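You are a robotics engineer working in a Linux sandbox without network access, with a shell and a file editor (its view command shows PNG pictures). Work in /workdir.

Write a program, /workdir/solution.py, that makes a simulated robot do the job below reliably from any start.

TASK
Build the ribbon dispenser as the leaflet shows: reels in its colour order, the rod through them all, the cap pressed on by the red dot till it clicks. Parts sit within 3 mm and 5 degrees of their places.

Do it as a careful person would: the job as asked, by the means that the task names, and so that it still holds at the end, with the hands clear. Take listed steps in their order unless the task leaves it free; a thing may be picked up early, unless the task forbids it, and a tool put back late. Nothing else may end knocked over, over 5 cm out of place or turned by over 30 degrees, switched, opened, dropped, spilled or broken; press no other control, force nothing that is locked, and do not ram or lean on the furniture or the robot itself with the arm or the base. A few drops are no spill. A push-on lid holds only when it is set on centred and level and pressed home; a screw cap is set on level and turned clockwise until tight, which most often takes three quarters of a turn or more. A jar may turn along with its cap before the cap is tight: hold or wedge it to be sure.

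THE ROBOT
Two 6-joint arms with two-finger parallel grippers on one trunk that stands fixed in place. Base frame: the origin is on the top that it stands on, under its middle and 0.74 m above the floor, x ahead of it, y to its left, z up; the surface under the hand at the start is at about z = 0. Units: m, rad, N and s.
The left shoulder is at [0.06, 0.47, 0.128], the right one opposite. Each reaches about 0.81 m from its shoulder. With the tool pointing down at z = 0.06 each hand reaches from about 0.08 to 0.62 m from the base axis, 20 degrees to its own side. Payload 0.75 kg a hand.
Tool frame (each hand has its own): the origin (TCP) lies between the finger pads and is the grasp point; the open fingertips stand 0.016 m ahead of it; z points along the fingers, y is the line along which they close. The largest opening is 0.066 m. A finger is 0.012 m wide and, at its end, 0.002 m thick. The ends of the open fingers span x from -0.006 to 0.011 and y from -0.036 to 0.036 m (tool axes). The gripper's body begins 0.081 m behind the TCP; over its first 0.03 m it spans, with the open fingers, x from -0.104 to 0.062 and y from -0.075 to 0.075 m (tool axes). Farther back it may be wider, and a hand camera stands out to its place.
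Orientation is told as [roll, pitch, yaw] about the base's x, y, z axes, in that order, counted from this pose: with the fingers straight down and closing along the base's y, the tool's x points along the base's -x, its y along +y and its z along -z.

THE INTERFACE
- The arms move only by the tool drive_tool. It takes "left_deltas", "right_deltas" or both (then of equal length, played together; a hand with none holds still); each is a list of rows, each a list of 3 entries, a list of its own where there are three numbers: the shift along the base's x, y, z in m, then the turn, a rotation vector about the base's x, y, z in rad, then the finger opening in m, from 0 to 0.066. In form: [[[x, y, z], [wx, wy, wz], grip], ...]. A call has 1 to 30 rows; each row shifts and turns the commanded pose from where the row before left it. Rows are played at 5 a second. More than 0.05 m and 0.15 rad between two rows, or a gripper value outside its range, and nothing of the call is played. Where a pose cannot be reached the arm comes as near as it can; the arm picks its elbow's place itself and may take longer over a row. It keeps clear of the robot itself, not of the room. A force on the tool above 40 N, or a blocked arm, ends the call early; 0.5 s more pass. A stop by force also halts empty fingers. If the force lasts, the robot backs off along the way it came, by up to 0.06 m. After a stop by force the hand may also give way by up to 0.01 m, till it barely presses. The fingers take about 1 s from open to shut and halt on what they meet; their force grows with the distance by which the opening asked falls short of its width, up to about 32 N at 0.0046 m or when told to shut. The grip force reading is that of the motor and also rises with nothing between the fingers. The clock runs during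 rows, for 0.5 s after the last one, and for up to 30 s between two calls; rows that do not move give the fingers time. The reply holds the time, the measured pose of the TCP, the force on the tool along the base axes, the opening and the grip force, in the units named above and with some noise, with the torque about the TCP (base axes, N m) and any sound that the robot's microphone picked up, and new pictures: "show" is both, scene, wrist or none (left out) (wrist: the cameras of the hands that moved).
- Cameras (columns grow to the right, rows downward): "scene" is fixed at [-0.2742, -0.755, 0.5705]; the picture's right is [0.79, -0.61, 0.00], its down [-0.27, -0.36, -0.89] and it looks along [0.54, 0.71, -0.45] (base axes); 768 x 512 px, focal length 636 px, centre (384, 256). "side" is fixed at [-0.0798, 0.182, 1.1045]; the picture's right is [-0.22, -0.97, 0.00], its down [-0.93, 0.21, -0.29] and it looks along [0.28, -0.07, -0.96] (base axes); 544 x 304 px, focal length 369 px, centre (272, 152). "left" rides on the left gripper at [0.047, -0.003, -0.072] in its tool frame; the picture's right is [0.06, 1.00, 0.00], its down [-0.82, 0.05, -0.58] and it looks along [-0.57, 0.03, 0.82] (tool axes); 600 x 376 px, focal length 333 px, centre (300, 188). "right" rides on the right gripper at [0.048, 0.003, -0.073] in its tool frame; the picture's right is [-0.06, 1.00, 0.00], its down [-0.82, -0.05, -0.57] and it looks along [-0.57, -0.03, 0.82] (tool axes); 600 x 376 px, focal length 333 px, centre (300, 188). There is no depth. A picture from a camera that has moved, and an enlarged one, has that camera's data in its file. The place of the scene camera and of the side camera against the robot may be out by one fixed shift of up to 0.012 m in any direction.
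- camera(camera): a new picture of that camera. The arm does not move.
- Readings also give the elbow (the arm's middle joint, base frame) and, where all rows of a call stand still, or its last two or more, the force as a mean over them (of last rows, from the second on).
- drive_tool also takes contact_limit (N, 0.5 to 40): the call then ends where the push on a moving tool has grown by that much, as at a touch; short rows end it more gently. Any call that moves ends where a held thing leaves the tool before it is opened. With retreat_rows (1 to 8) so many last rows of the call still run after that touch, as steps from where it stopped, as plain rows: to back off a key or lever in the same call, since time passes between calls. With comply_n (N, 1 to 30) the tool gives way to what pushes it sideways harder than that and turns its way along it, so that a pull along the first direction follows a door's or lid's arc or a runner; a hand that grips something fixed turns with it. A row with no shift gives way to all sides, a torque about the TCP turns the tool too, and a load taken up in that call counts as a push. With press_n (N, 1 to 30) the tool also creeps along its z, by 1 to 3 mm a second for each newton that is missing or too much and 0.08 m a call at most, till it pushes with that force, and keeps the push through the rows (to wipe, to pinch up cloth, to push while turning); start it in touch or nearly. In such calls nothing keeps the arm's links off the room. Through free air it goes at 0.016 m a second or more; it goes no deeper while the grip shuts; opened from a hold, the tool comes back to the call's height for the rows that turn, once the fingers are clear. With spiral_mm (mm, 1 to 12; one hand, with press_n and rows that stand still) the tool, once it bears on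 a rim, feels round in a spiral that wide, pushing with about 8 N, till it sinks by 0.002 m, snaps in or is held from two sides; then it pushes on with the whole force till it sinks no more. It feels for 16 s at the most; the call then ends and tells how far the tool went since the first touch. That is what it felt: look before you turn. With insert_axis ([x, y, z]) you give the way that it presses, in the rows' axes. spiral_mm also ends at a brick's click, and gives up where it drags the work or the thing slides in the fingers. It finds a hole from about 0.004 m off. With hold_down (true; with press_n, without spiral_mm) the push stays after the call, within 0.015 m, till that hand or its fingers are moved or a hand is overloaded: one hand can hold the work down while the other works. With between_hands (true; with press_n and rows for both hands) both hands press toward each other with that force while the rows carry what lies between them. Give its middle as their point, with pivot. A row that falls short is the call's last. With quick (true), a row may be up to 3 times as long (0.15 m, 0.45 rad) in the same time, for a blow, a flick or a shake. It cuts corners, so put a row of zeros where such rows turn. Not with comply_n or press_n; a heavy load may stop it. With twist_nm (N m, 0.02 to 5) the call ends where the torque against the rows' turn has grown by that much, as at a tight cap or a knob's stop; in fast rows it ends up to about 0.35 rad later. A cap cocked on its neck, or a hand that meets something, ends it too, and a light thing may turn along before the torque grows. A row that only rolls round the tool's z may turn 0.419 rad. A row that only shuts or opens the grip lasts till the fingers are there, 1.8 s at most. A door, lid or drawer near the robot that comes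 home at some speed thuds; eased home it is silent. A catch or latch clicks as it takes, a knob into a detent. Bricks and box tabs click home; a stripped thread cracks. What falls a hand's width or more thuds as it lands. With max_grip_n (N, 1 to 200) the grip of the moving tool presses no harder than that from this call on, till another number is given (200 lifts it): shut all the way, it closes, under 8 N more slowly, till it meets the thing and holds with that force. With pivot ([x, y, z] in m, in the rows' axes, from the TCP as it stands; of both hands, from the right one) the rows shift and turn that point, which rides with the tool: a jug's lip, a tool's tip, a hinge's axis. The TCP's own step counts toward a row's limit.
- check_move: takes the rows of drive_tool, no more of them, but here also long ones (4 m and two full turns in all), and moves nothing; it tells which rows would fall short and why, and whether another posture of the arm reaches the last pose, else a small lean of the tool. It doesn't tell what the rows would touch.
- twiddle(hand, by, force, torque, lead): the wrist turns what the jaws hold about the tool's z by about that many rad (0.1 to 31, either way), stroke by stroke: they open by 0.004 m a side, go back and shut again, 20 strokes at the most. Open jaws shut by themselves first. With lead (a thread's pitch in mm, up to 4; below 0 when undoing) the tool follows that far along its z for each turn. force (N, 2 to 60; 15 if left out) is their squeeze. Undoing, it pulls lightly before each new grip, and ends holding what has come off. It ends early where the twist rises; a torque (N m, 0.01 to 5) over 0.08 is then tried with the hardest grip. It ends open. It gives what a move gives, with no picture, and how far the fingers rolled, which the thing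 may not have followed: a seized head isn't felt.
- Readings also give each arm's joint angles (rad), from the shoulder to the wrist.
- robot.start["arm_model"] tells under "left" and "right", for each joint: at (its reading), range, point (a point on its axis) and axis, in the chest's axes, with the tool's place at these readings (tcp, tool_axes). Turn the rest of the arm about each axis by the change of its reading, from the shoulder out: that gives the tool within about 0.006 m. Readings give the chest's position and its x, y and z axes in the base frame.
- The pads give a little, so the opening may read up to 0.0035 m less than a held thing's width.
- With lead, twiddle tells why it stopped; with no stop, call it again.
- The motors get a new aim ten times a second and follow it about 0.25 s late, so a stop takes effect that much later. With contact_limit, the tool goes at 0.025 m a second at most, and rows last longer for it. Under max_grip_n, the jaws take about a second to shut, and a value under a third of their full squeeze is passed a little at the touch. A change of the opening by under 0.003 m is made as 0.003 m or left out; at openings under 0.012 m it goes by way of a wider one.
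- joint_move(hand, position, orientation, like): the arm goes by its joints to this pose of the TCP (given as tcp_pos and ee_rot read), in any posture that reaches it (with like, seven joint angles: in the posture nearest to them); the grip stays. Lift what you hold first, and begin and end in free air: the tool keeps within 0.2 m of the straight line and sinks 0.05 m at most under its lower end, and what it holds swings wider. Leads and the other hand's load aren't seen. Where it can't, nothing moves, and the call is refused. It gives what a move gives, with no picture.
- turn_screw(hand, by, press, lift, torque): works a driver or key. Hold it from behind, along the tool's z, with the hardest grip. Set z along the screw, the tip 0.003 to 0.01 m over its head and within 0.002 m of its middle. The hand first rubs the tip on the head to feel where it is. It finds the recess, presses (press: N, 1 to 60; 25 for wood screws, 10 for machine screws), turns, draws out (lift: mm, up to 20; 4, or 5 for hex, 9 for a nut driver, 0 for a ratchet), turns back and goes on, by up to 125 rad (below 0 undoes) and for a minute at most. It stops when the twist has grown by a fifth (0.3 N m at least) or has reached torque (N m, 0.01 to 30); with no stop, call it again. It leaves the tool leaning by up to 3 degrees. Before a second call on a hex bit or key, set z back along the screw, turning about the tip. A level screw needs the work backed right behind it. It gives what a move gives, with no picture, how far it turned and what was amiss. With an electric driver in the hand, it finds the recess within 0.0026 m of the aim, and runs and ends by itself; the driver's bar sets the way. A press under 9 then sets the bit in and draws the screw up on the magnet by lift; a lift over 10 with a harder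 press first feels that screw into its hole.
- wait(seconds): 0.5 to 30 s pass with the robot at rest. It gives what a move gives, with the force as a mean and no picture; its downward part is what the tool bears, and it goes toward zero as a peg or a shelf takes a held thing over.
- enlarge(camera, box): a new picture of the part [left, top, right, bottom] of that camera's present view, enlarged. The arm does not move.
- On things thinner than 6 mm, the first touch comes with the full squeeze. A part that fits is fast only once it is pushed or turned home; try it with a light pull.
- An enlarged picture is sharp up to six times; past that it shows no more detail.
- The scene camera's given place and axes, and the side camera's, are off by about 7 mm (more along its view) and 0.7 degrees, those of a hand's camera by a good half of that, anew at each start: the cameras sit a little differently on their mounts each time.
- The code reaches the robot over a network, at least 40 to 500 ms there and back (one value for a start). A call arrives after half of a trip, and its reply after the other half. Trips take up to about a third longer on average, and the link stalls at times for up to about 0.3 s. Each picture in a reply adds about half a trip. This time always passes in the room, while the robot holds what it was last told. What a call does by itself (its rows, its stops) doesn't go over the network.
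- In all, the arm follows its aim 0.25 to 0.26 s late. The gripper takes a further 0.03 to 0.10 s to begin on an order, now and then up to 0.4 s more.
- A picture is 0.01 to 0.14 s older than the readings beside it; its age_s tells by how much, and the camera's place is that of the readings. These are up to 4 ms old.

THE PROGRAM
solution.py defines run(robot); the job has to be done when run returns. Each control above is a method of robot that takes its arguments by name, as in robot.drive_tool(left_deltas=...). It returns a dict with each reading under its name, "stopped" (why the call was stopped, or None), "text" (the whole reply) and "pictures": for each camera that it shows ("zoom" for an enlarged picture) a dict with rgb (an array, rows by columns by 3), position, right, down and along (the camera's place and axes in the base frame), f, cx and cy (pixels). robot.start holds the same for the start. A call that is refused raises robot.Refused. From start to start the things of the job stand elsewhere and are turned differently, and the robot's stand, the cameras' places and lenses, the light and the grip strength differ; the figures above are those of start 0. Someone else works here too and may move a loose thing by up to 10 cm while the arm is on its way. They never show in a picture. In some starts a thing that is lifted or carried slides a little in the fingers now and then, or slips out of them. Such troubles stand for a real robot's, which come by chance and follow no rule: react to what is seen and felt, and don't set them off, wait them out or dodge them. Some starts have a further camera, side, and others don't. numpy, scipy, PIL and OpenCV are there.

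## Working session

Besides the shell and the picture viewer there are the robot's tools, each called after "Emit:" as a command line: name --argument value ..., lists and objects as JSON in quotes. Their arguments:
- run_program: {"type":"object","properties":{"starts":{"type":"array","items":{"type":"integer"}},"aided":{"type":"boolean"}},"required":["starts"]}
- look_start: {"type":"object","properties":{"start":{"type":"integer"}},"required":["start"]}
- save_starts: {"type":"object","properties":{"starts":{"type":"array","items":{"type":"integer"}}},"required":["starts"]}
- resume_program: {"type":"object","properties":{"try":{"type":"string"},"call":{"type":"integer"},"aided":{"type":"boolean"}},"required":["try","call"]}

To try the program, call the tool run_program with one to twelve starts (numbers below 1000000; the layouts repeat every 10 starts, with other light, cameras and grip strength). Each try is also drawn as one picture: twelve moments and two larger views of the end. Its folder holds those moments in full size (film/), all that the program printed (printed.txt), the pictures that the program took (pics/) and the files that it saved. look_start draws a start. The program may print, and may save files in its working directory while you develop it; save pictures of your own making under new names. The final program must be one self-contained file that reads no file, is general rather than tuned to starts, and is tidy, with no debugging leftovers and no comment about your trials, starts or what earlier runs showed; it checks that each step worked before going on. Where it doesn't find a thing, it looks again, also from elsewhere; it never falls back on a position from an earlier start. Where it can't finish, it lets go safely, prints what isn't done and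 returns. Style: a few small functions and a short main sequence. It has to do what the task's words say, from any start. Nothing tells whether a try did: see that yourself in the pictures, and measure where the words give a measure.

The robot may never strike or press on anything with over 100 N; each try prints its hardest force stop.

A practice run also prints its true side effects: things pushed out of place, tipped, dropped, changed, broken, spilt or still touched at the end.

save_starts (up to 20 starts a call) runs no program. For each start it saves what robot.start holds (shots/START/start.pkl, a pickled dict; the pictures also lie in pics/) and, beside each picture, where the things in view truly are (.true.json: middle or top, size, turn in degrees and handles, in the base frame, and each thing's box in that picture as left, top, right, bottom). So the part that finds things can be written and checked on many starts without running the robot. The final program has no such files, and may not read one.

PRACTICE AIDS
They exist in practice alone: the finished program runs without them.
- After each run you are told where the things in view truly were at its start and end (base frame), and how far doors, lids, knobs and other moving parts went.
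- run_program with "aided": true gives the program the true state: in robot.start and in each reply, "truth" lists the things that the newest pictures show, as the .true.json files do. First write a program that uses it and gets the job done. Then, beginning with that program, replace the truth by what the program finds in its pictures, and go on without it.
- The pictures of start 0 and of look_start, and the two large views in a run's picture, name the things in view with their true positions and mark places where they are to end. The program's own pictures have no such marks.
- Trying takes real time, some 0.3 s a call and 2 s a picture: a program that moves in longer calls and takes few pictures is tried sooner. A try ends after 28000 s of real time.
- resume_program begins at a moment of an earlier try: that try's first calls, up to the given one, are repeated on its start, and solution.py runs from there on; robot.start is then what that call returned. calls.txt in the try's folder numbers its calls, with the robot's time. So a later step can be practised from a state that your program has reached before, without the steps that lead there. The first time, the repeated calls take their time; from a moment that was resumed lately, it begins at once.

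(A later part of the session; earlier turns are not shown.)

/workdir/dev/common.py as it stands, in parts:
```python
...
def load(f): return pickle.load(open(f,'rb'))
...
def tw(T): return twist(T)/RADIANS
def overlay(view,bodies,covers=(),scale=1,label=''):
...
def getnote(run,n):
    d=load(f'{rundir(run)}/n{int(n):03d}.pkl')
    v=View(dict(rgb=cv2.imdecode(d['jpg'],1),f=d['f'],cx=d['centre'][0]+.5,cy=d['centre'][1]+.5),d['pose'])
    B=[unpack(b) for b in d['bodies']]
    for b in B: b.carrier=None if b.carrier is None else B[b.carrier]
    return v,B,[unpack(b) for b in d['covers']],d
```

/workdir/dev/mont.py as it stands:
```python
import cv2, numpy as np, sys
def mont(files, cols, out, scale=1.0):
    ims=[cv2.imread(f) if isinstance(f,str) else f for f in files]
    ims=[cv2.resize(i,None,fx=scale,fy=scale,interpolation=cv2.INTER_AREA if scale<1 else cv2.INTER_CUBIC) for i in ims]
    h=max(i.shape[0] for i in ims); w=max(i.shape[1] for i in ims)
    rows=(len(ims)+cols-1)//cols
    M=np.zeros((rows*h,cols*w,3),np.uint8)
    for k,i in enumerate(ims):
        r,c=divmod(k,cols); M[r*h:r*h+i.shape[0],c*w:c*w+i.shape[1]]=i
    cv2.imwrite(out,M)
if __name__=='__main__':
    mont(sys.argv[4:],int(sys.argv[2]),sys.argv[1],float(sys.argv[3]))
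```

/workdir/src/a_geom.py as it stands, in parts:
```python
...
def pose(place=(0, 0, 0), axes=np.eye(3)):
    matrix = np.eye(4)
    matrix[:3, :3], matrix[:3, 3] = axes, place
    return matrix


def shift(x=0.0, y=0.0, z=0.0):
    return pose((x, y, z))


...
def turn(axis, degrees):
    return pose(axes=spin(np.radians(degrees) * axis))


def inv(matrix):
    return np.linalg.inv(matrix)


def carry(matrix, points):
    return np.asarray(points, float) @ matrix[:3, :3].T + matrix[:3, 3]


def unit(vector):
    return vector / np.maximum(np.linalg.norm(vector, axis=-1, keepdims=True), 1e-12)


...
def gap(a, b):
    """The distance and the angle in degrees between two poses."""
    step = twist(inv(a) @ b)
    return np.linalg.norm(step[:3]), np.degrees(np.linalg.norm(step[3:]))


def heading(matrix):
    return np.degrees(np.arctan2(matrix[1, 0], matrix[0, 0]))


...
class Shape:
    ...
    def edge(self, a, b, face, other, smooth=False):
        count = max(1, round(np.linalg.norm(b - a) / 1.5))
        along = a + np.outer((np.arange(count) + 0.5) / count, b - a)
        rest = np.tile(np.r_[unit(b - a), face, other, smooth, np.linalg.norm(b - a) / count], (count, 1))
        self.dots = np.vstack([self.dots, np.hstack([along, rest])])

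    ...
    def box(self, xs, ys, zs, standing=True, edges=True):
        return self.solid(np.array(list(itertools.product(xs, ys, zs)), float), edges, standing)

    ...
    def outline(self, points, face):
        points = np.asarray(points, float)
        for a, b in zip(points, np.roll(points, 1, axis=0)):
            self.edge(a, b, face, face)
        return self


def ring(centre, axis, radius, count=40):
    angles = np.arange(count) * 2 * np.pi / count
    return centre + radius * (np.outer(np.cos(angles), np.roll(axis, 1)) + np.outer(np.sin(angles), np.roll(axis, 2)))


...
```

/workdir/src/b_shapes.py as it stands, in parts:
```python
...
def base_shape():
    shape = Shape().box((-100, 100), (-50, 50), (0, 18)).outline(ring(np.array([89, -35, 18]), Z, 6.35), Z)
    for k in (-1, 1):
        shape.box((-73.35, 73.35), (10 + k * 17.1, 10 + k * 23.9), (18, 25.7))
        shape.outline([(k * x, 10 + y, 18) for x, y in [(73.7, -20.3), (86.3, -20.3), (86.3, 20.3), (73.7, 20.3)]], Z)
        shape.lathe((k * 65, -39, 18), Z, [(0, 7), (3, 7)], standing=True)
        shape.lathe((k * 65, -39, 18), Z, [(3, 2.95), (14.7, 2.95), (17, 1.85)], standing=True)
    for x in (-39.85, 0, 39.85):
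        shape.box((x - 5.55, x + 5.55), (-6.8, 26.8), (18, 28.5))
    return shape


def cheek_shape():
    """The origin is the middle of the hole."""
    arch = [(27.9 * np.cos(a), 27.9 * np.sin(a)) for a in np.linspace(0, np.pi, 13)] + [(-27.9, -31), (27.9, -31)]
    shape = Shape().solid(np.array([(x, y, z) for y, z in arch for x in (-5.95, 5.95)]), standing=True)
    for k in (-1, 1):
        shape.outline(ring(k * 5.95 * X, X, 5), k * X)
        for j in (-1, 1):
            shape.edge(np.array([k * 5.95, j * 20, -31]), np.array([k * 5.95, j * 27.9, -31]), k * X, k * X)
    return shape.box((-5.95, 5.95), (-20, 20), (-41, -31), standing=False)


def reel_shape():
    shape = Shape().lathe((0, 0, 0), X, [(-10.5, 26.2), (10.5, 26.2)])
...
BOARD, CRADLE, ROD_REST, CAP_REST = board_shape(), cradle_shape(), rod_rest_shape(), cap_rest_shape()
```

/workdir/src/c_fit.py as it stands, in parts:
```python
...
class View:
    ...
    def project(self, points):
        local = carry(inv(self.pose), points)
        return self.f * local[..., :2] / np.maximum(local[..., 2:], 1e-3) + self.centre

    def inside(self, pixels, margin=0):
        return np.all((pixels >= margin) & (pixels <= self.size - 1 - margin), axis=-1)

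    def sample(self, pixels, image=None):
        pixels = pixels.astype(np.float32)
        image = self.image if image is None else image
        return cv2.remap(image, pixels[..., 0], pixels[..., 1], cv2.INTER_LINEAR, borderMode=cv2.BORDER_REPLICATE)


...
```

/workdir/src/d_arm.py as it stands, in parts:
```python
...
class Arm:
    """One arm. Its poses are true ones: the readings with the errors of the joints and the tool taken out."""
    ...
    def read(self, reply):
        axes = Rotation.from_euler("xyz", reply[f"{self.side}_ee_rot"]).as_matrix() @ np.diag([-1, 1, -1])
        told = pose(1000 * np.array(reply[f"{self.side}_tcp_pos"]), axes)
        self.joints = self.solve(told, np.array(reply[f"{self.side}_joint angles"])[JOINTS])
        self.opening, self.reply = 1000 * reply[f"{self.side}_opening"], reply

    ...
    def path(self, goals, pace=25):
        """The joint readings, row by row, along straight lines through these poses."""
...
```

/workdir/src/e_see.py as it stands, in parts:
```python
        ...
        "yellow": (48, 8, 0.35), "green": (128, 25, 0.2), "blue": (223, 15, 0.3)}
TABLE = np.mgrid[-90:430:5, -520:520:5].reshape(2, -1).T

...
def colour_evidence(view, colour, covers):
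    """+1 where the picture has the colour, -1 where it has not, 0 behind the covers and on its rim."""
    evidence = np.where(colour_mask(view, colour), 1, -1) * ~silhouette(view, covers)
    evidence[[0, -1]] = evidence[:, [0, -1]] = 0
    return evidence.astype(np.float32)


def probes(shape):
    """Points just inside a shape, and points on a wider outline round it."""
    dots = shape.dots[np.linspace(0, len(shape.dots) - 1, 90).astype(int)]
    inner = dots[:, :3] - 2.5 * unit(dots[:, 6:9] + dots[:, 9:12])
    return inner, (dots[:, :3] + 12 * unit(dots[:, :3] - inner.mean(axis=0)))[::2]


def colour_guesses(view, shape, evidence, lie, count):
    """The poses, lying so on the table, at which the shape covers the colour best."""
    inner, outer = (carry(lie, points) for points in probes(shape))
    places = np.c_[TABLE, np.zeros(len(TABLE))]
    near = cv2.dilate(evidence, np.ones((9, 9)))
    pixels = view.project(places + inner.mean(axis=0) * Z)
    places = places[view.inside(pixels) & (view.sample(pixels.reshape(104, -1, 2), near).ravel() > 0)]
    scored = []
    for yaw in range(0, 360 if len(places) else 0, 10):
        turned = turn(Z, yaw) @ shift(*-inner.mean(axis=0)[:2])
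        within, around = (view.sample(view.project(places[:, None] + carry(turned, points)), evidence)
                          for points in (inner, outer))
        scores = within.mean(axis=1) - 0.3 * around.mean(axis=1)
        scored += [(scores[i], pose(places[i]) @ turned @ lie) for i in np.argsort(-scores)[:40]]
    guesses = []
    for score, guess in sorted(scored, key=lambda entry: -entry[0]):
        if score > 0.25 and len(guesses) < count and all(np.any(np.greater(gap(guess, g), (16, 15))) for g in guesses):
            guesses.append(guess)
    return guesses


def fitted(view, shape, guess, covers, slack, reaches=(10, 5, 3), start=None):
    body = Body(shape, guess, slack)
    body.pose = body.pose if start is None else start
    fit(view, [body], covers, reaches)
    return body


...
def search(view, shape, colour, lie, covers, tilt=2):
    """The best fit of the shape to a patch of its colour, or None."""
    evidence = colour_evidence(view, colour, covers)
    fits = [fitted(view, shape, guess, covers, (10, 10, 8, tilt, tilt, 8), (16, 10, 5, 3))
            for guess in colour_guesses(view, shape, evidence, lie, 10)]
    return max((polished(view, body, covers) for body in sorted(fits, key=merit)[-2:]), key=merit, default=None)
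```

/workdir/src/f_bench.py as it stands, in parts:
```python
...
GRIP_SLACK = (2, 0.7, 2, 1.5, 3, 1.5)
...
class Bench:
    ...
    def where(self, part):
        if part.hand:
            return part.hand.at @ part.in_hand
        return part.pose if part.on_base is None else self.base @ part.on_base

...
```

```bash
cd /workdir/dev; cat > an_band.py <<'E'
from common import *
D={}
for run,s in (('008_start4',4),('008_start8',8)):
    M=load(f'/workdir/runs/{run}/moves.pkl')
    st=load(f'/workdir/shots/{s}/start.pkl')
    class R: start=st
    A={s:Arm(R,s) for s in ('left','right')}
    for side in A:
        off=np.zeros(6); rows=[]
        for m in M:
            if m['side']!=side: continue
            if run=='008_start8' and m['call']>343 and side=='right': break
            a=A[side]; a.errors=m['err']; a.joints=m['q0']
            try: P=a.path([m['goal']],m['kw'].get('pace',25))
            except Exception: continue
            qg=P[-1]; last=P[-1]-P[-2]; s_=np.sign(last)*(np.abs(last)>0.0005)
            lead=qg+s_*m['band']-off
            rows.append((m['call'],s_,qg-m['q0'],lead-m['q'],m['kw'].get('free',True),qg, qg-m['q']))
            off=off+(m['aim']-qg)
        D[run,side]=rows
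pickle.dump(D,open('band.pkl','wb'))
for k,rows in D.items():
    print(k,len(rows))
    S=np.array([r[1] for r in rows]); W=np.array([r[2] for r in rows])*1e3; L=np.array([r[3] for r in rows])*1e3; F=np.array([r[4] for r in rows]); Ms=np.array([r[6] for r in rows])*1e3
    small=(np.abs(W).max(1)<60)
    print(' actual miss rms small',np.sqrt((Ms[small&F]**2).mean(0)),'big',np.sqrt((Ms[~small&F]**2).mean(0)))
    for j in range(6):
        # band from consecutive small moves with opposite senses
        i=np.where(small[1:]&F[1:]&F[:-1]&(S[1:,j]*S[:-1,j]<0))[0]
        b=(L[i+1,j]-L[i,j])*S[i+1,j]/2; w=np.abs(W[i+1,j])
        best=[]
        for g in (0.1,0.25,0.4,0.6,0.8,1):
            for bb in np.median(b)*np.array([0.8,0.9,1,1.1,1.2,1.4]):
                bias=0; e=[]
                for n in range(len(rows)):
                    if not F[n] or S[n,j]==0: continue
                    r=L[n,j]-S[n,j]*bb-bias
                    if small[n]: e.append(r)
                    bias+=r*(g if small[n] else max(g,0.8))
                best.append((np.sqrt(np.mean(np.square(e))),g,bb))
        print('  j',j,'band %.1f (small steps %.1f, large %.1f) sd %.1f'%(np.median(b),np.median(b[w<3]),np.median(b[w>=5]),b.std()),'best',np.array(min(best)))
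E
python3 an_band.py 2>&1 | grep -v Warn
```

```text
('008_start4', 'left') 218
 actual miss rms small [3.69 4.06 4.34 5.54 5.13 7.42] big [ 8.11 11.64 12.46  8.64 11.98  9.36]
  j 0 band 2.3 (small steps 2.4, large 2.3) sd 2.0 best [4.15 0.8  2.76]
  j 1 band 15.3 (small steps 16.6, large 14.7) sd 4.9 best [ 6.25  0.4  16.8 ]
  j 2 band 5.8 (small steps 5.6, large 6.0) sd 2.0 best [3.8  0.6  6.34]
  j 3 band 1.6 (small steps 1.9, large 1.2) sd 2.2 best [4.27 0.4  2.2 ]
  j 4 band 2.5 (small steps 2.3, large 2.1) sd 2.1 best [3.78 0.4  3.51]
  j 5 band 1.2 (small steps 1.0, large 1.2) sd 3.3 best [6.71 0.6  1.7 ]
('008_start4', 'right') 207
 actual miss rms small [2.66 2.89 3.55 4.86 3.59 5.95] big [8.2  8.89 9.16 7.47 7.78 8.43]
  j 0 band 2.5 (small steps 2.7, large 1.8) sd 1.4 best [2.53 0.6  2.79]
  j 1 band 16.0 (small steps 16.3, large 16.5) sd 3.3 best [ 4.25  0.4  15.98]
  j 2 band 6.9 (small steps 6.6, large 7.6) sd 1.6 best [3.39 0.6  7.63]
  j 3 band 0.6 (small steps 0.9, large -0.1) sd 2.1 best [4.32 0.4  0.8 ]
  j 4 band 2.2 (small steps 2.2, large 2.5) sd 1.6 best [3.36 0.4  3.14]
  j 5 band 0.8 (small steps 0.7, large 0.4) sd 3.0 best [5.8  0.4  1.07]
('008_start8', 'left') 58
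 actual miss rms small [2.94 5.92 3.73 6.12 5.19 4.48] big [ 8.92 10.31  8.19  9.88  8.91  5.89]
  j 0 band 2.9 (small steps 2.9, large 2.4) sd 1.5 best [3.05 0.4  4.02]
  j 1 band 13.8 (small steps 17.1, large 11.4) sd 5.8 best [ 8.65  1.   15.14]
  j 2 band 7.0 (small steps 6.9, large 7.1) sd 2.5 best [4.15 1.   7.75]
  j 3 band 1.2 (small steps 0.2, large 1.8) sd 1.5 best [3.12 1.   1.07]
  j 4 band 3.3 (small steps 3.8, large 2.0) sd 2.1 best [4.46 0.8  3.26]
  j 5 band 1.4 (small steps 2.1, large 1.4) sd 2.3 best [4.05 0.8  1.93]
('008_start8', 'right') 276
 actual miss rms small [1.89 3.37 3.15 4.82 3.28 5.28] big [ 6.48  9.22  8.82  8.75  7.86 10.82]
  j 0 band 2.8 (small steps 2.7, large 3.5) sd 1.0 best [1.77 0.4  3.3 ]
  j 1 band 17.6 (small steps 17.4, large 17.4) sd 3.9 best [ 5.46  0.8  17.56]
  j 2 band 5.7 (small steps 5.7, large 5.8) sd 1.5 best [3.14 0.6  6.27]
  j 3 band 1.0 (small steps 1.1, large 0.4) sd 2.2 best [4.76 0.4  1.38]
  j 4 band 2.5 (small steps 2.6, large 2.2) sd 2.0 best [3.28 0.25 3.52]
  j 5 band 1.3 (small steps 1.2, large 1.2) sd 2.4 best [4.87 0.4  1.77]
```

```bash
cd /workdir; python3 - <<'E'
import re
def sub(f,a,b):
    s=open(f).read(); assert s.count(a)==1,(f,a,s.count(a)); open(f,'w').write(s.replace(a,b))
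sub('src/b_shapes.py','''    for k in (-1, 1):
        shape.outline(ring(k * 5.95 * X, X, 5), k * X)
        for j in (-1, 1):
            shape.edge(np.array([k * 5.95, j * 20, -31]), np.array([k * 5.95, j * 27.9, -31]), k * X, k * X)
    return shape.box((-5.95, 5.95), (-20, 20), (-41, -31), standing=False)
''','''    shape.box((-5.95, 5.95), (-20, 20), (-41, -31), standing=False)
    shape.dots = shape.dots[(np.abs(shape.dots[:, 2] + 31) > 0.1) | (np.abs(shape.dots[:, 1]) > 20.1)]
    return shape.outline(ring(5.95 * X, X, 5), X).outline(ring(-5.95 * X, X, 5), -X)
''')
sub('src/b_shapes.py','''for x in (-5.95, 5.95)]), standing=True)''','''for x in (-5.95, 5.95)]))''')
sub('src/e_see.py','''    return inner, (dots[:, :3] + 12 * unit(dots[:, :3] - inner.mean(axis=0)))[::2]
''','''    low, high = dots[:, :3].min(axis=0), dots[:, :3].max(axis=0)
    return inner, (dots[:, :3] + 12 * (2 * dots[:, :3] - low - high) / (high - low) * [1, 1, 0.3])[::2]
''')
sub('src/e_see.py','0.3 * around.mean(axis=1)','0.6 * around.mean(axis=1)')
E
cd dev; cat > t_rod.py <<'E'
from common import *
import time
ims=[]
for n in range(61,67):
    v,B,C,d=getnote('008_start4',n)
    t=time.time(); ev=colour_evidence(v,'dark',C)
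    G=colour_guesses(v,ROD_REST,ev,pose(),10)
    print(n,[ (g[:2,3].round(),round(heading(g))) for g in G])
    b=search(v,ROD_REST,'dark',pose(),C); print(time.time()-t,b.match,b.seen)
    ims.append(overlay(v,[b],C,1,f'{n} {b.match:.2f}'))
    if n==61: ims.append(cv2.cvtColor(((ev+1)*120).astype(np.uint8),cv2.COLOR_GRAY2BGR))
mont(ims,3,'/workdir/dev/m1.png',1)
E
python3 t_rod.py
```

```text
61 [(array([185., 169.]), 100), (array([180., 171.]), -80), (array([155., 256.]), -80), (array([160., 254.]), 100), (array([150., 276.]), -80), (array([170., 226.]), -80), (array([180., 189.]), 100), (array([170., 206.]), -80), (array([175., 209.]), 100), (array([150., 269.]), 100)]
1.828942060470581 0.6012060369228472 153.0172283562278
62 [(array([185., 169.]), 100), (array([185., 171.]), -80), (array([165., 206.]), -80), (array([165., 229.]), 100), (array([170., 186.]), -80), (array([170., 184.]), 100), (array([160., 226.]), -80), (array([175., 204.]), 100), (array([155., 246.]), -80), (array([150., 259.]), 100)]
1.204996109008789 0.5967472303948285 133.25698749694155
63 [(array([170., 186.]), -80), (array([155., 254.]), 100), (array([175., 166.]), -80), (array([175., 174.]), 100), (array([160., 246.]), -80), (array([165., 206.]), -80), (array([170., 209.]), 100), (array([160., 226.]), -80), (array([180., 154.]), 100), (array([155., 266.]), -80)]
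1.1239573955535889 0.6439789485199632 147.78512379342448
64 [(array([185., 169.]), 100), (array([185., 166.]), -80), (array([160., 249.]), 100), (array([160., 231.]), -80), (array([160., 251.]), -80), (array([165., 211.]), -80), (array([165., 229.]), 100), (array([170., 209.]), 100), (array([175., 181.]), -80), (array([175., 189.]), 100)]
1.3195278644561768 0.6115384666688999 135.98910024959594
65 [(array([176., 169.]), 110), (array([174., 176.]), -70), (array([166., 204.]), 110), (array([164., 206.]), -70), (array([181., 149.]), 110), (array([179., 156.]), -70), (array([156., 224.]), 110), (array([165., 184.]), 100), (array([149., 236.]), -70), (array([170., 206.]), -90)]
1.0918004512786865 0.6982188924256472 99.37442522755316
66 [(array([179., 171.]), -70), (array([176., 174.]), 110), (array([185., 159.]), 100), (array([170., 191.]), -80), (array([166., 189.]), 110), (array([190., 156.]), -80), (array([170., 169.]), 90), (array([180., 171.]), -90), (array([191., 154.]), 120), (array([185., 179.]), 90)]
1.1982274055480957 0.4858532374131003 146.99792212048388
```

View /workdir/dev/m1.png

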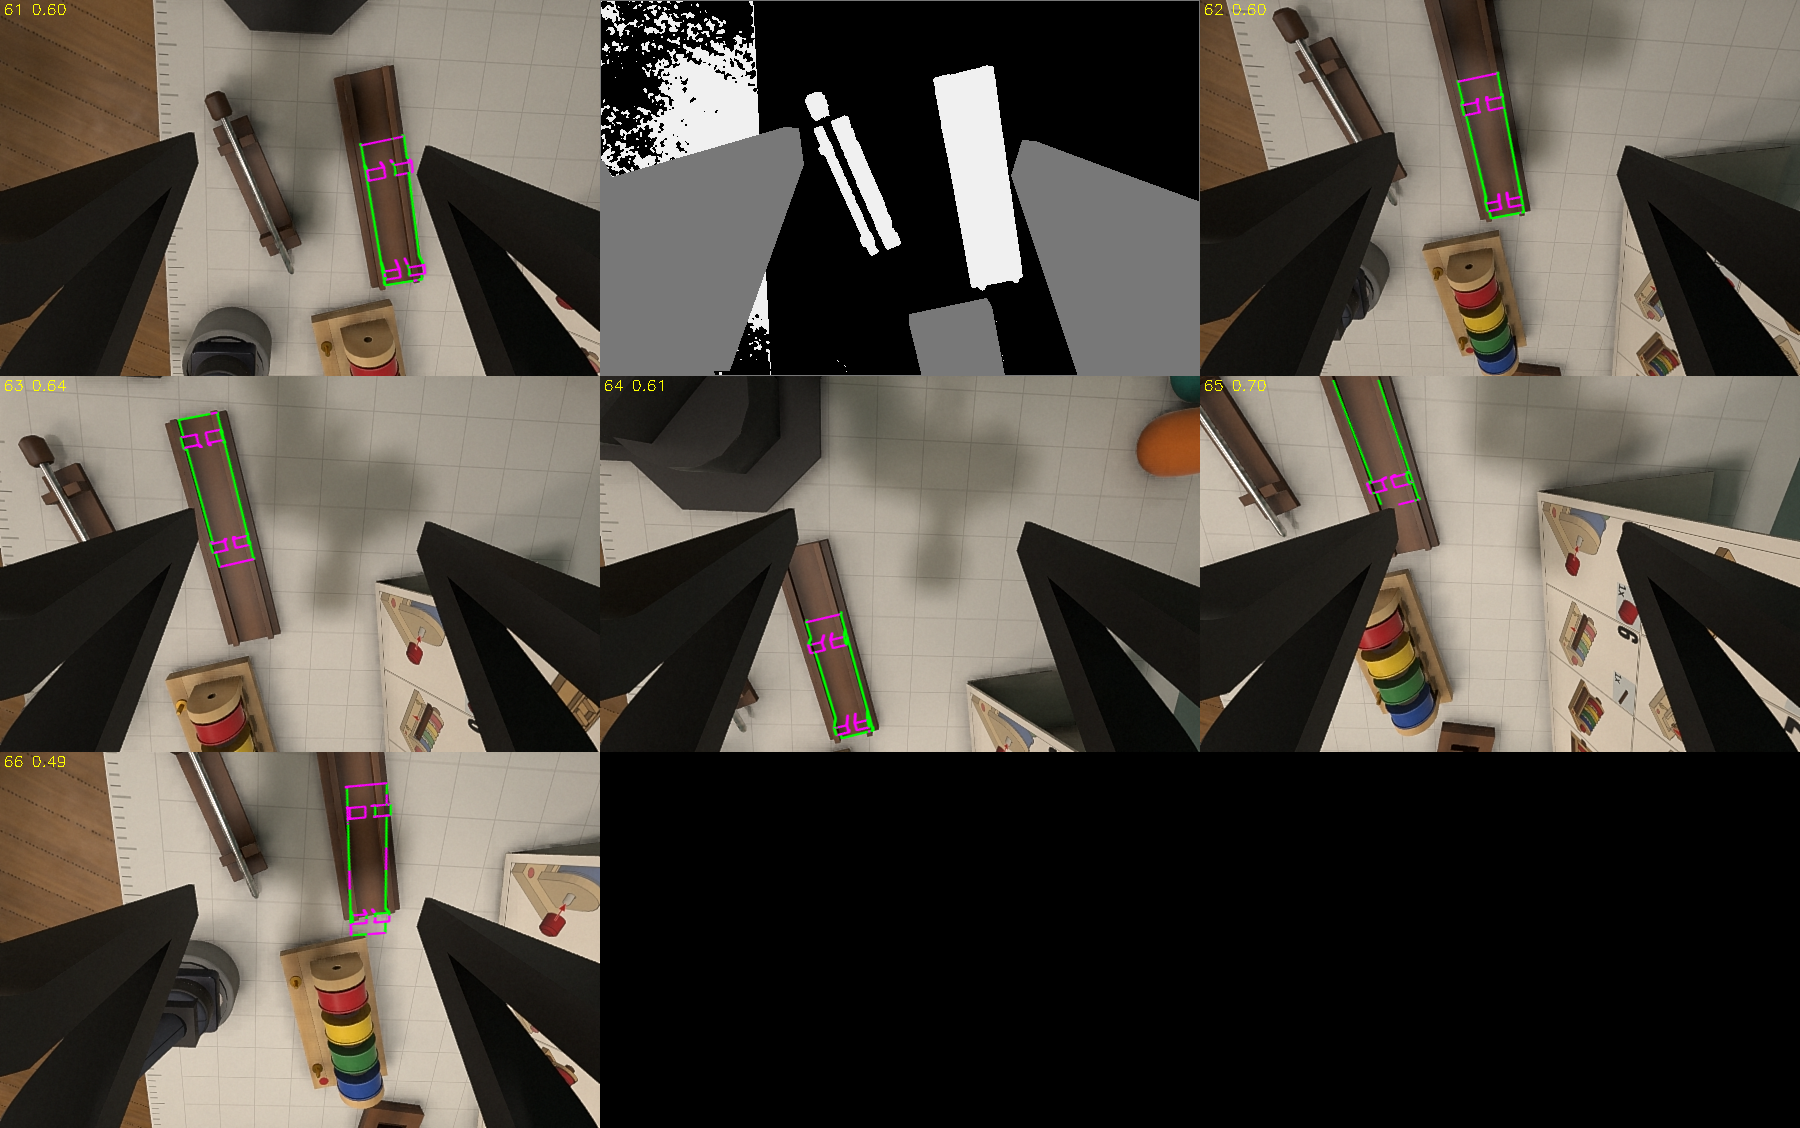

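```bash
cd /workdir; python3 - <<'E'
s=open('src/e_see.py').read()
a=s.index('def colour_guesses'); b=s.index('def fitted')
s=s[:a]+'''def colour_guesses(view, shape, evidence, lie):
    """The poses, lying so on the table, at which the shape covers a patch of the colour best: some for each patch."""
    inner, outer = (carry(lie, points) for points in probes(shape))
    patches = cv2.connectedComponents((cv2.dilate(evidence, np.ones((7, 7))) > 0).astype(np.uint8))[1]
    places = TABLE[view.inside(view.project(TABLE + inner.mean(axis=0) * Z))]
    labels = patches[tuple(view.project(places + inner.mean(axis=0) * Z).astype(int).T[::-1])]
    places, labels = places[labels > 0], labels[labels > 0]
    turns = [turn(Z, yaw) @ shift(*-inner.mean(axis=0)[:2]) for yaw in range(0, 360, 10)] if len(places) else []
    scores = np.array([sum(weight * view.sample(view.project(places[:, None] + carry(turned, points)), evidence).mean(axis=1)
                           for weight, points in ((1, inner), (-0.5, outer))) for turned in turns])
    guesses = []
    for label in sorted(set(labels), key=lambda label: -scores[:, labels == label].max())[:4]:
        own, ranked = [], np.where(labels == label, scores, 0)
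        for i, j in zip(*np.unravel_index(np.argsort(-ranked, axis=None)[:300], ranked.shape)):
            guess = pose(places[j]) @ turns[i] @ lie
            if ranked[i, j] > 0.4 and len(own) < 8 and all(np.any(np.greater(gap(guess, g), (16, 15))) for g in own):
                own.append(guess)
        guesses += own
    return guesses


'''+s[b:]
s=s.replace('colour_guesses(view, shape, evidence, lie, 10)','colour_guesses(view, shape, evidence, lie)')
s=s.replace("TABLE = np.mgrid[-90:430:5, -520:520:5].reshape(2, -1).T","TABLE = np.mgrid[-90:430:5, -520:520:5, :1].reshape(3, -1).T")
open('src/e_see.py','w').write(s)
E
cd dev; sed -i 's/pose(),10)/pose())/; /print(n,\[/d; /n==61/d' t_rod.py; python3 t_rod.py
```

```text
1.4494688510894775 0.9399850227459682 138.35940308799826
1.213102102279663 0.9784351059638564 100.29799444745721
0.9696094989776611 0.6439789485199632 147.78512379342448
1.167344331741333 0.6014260784673812 125.36489828304303
1.0543098449707031 0.9619245160232338 114.62100321511986
1.091315507888794 0.9516895962710964 99.92581139804685
```

View /workdir/dev/m1.png

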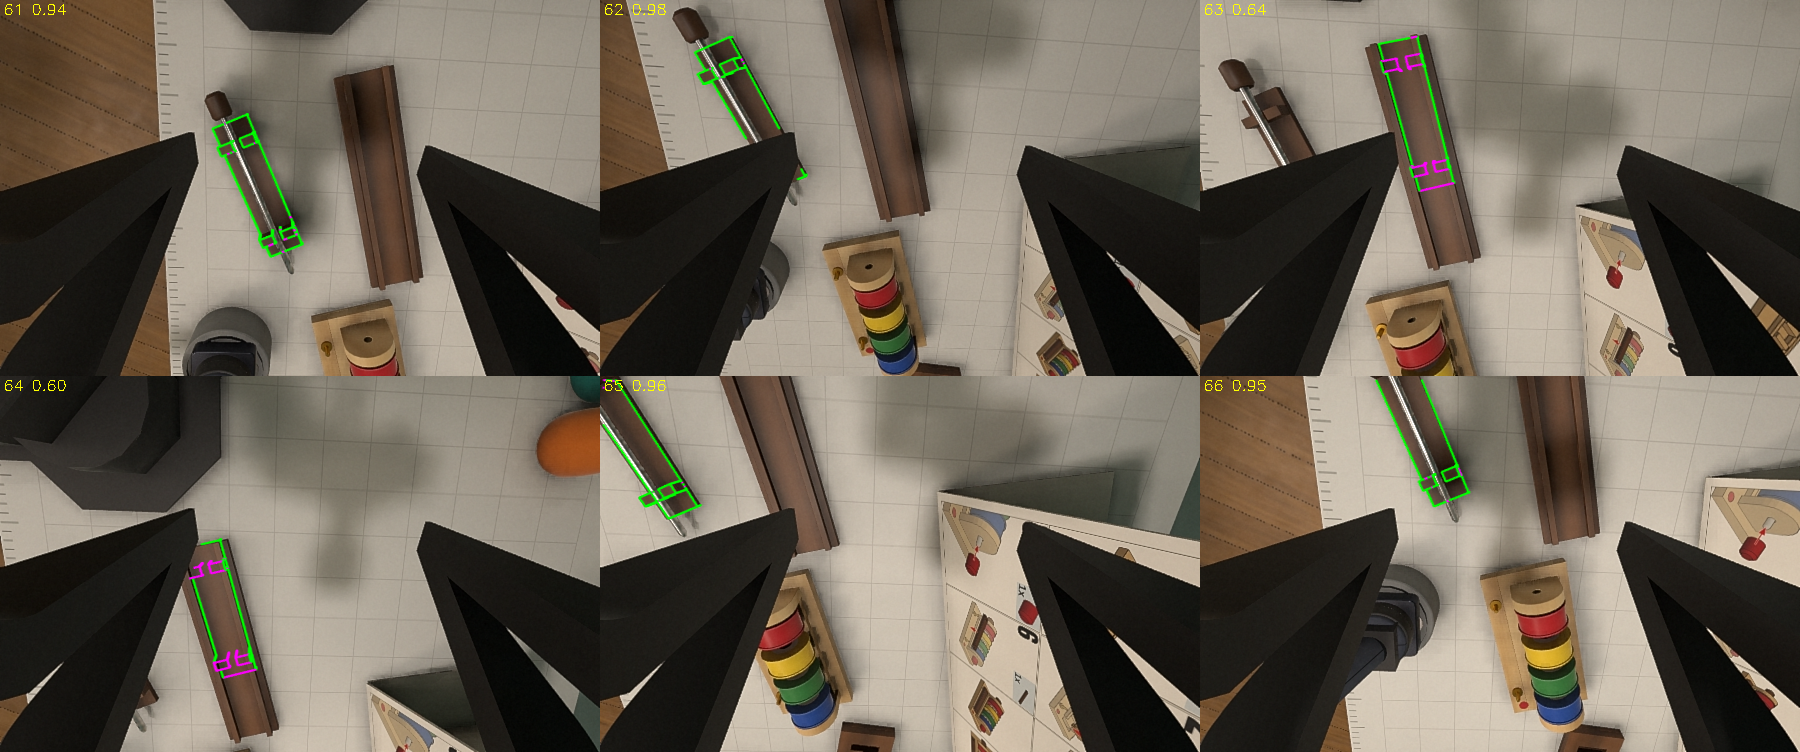

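```bash
cd /workdir/dev; cat > t_hand.py <<'E'
from common import *
import time
ims=[]
for run,n in [('008_start4',12),('008_start4',15),('008_start4',18),('008_start4',22),('008_start8',22),('008_start8',24),('008_start8',28),('008_start8',12),('008_start8',60)]:
    v,B,C,d=getnote(run,n)
    tool=C[0].pose
    h=[b for b in B[1:] if b.carrier is None][0]
    t=time.time()
    local=fitted(v,h.shape,h.guess,C,GRIP_SLACK)
    starts=[tool@shift(x,0,z)@turn(Y,p)@inv(tool)@h.guess for x in (-6,0,6) for z in (-5,0,5,10,15) for p in (-15,0,15)]
    F=[fitted(v,h.shape,s,C,GRIP_SLACK,(10,5,3)) for s in starts]
    F.sort(key=merit,reverse=True)
    best=F[0]
    print(run,n,'local %.2f'%local.match,'best',[round(f.match,2) for f in F[:25:2]],tw(inv(tool)@best.pose@inv(h.guess)@tool),'%.1fs'%(time.time()-t))
    ims.append(overlay(v,[best],C,1,f'{n} {best.match:.2f}'))
mont(ims,3,'/workdir/dev/m1.png',1)
E
python3 t_hand.py
```

```text
008_start4 12 local 0.54 best [np.float64(0.78), np.float64(0.78), np.float64(0.54), np.float64(0.53), np.float64(0.52), np.float64(0.43), np.float64(0.42), np.float64(0.4), np.float64(0.41), np.float64(0.37), np.float64(0.37), np.float64(0.35), np.float64(0.33)] [0.48 0.02 3.31 0.87 0.1  0.33] 0.3s
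008_start4 15 local 0.53 best [np.float64(0.8), np.float64(0.79), np.float64(0.55), np.float64(0.54), np.float64(0.53), np.float64(0.43), np.float64(0.43), np.float64(0.37), np.float64(0.35), np.float64(0.34), np.float64(0.32), np.float64(0.32), np.float64(0.31)] [ 0.61 -0.05  3.21  0.72  0.5  -1.21] 0.3s
008_start4 18 local 0.43 best [np.float64(0.67), np.float64(0.63), np.float64(0.54), np.float64(0.52), np.float64(0.43), np.float64(0.39), np.float64(0.4), np.float64(0.39), np.float64(0.34), np.float64(0.35), np.float64(0.33), np.float64(0.3), np.float64(0.29)] [ 0.41 -0.02  3.15  0.47 -0.06 -0.52] 0.3s
008_start4 22 local 0.85 best [np.float64(0.85), np.float64(0.85), np.float64(0.84), np.float64(0.55), np.float64(0.51), np.float64(0.46), np.float64(0.4), np.float64(0.36), np.float64(0.35), np.float64(0.34), np.float64(0.33), np.float64(0.3), np.float64(0.29)] [ 0.37 -0.09 -1.02 -0.06 -0.02 -0.73] 0.3s
008_start8 22 local 0.29 best [np.float64(0.78), np.float64(0.78), np.float64(0.55), np.float64(0.53), np.float64(0.51), np.float64(0.49), np.float64(0.45), np.float64(0.41), np.float64(0.35), np.float64(0.32), np.float64(0.29), np.float64(0.28), np.float64(0.28)] [ 5.4   0.04  9.1   0.5  -1.32  1.25] 0.3s
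008_start8 24 local 0.34 best [np.float64(0.88), np.float64(0.88), np.float64(0.83), np.float64(0.58), np.float64(0.45), np.float64(0.42), np.float64(0.35), np.float64(0.36), np.float64(0.36), np.float64(0.33), np.float64(0.33), np.float64(0.32), np.float64(0.29)] [ 1.26 -0.15  4.39 -0.57 16.28  1.3 ] 0.3s
008_start8 28 local 0.90 best [np.float64(0.91), np.float64(0.9), np.float64(0.89), np.float64(0.79), np.float64(0.74), np.float64(0.68), np.float64(0.63), np.float64(0.6), np.float64(0.55), np.float64(0.48), np.float64(0.49), np.float64(0.41), np.float64(0.35)] [-2.89  0.09  0.25  1.46 11.39  0.36] 0.3s
008_start8 12 local 0.83 best [np.float64(0.83), np.float64(0.83), np.float64(0.63), np.float64(0.52), np.float64(0.5), np.float64(0.52), np.float64(0.46), np.float64(0.37), np.float64(0.34), np.float64(0.33), np.float64(0.31), np.float64(0.33), np.float64(0.3)] [-0.1  -0.11 -0.39 -0.34  0.71 -0.9 ] 0.3s
008_start8 60 local 0.19 best [np.float64(0.8), np.float64(0.3), np.float64(0.29), np.float64(0.3), np.float64(0.26), np.float64(0.25), np.float64(0.24), np.float64(0.23), np.float64(0.23), np.float64(0.23), np.float64(0.22), np.float64(0.22), np.float64(0.22)] [-6.13  0.27 -8.15 -1.62 11.62 -0.42] 0.7s
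```

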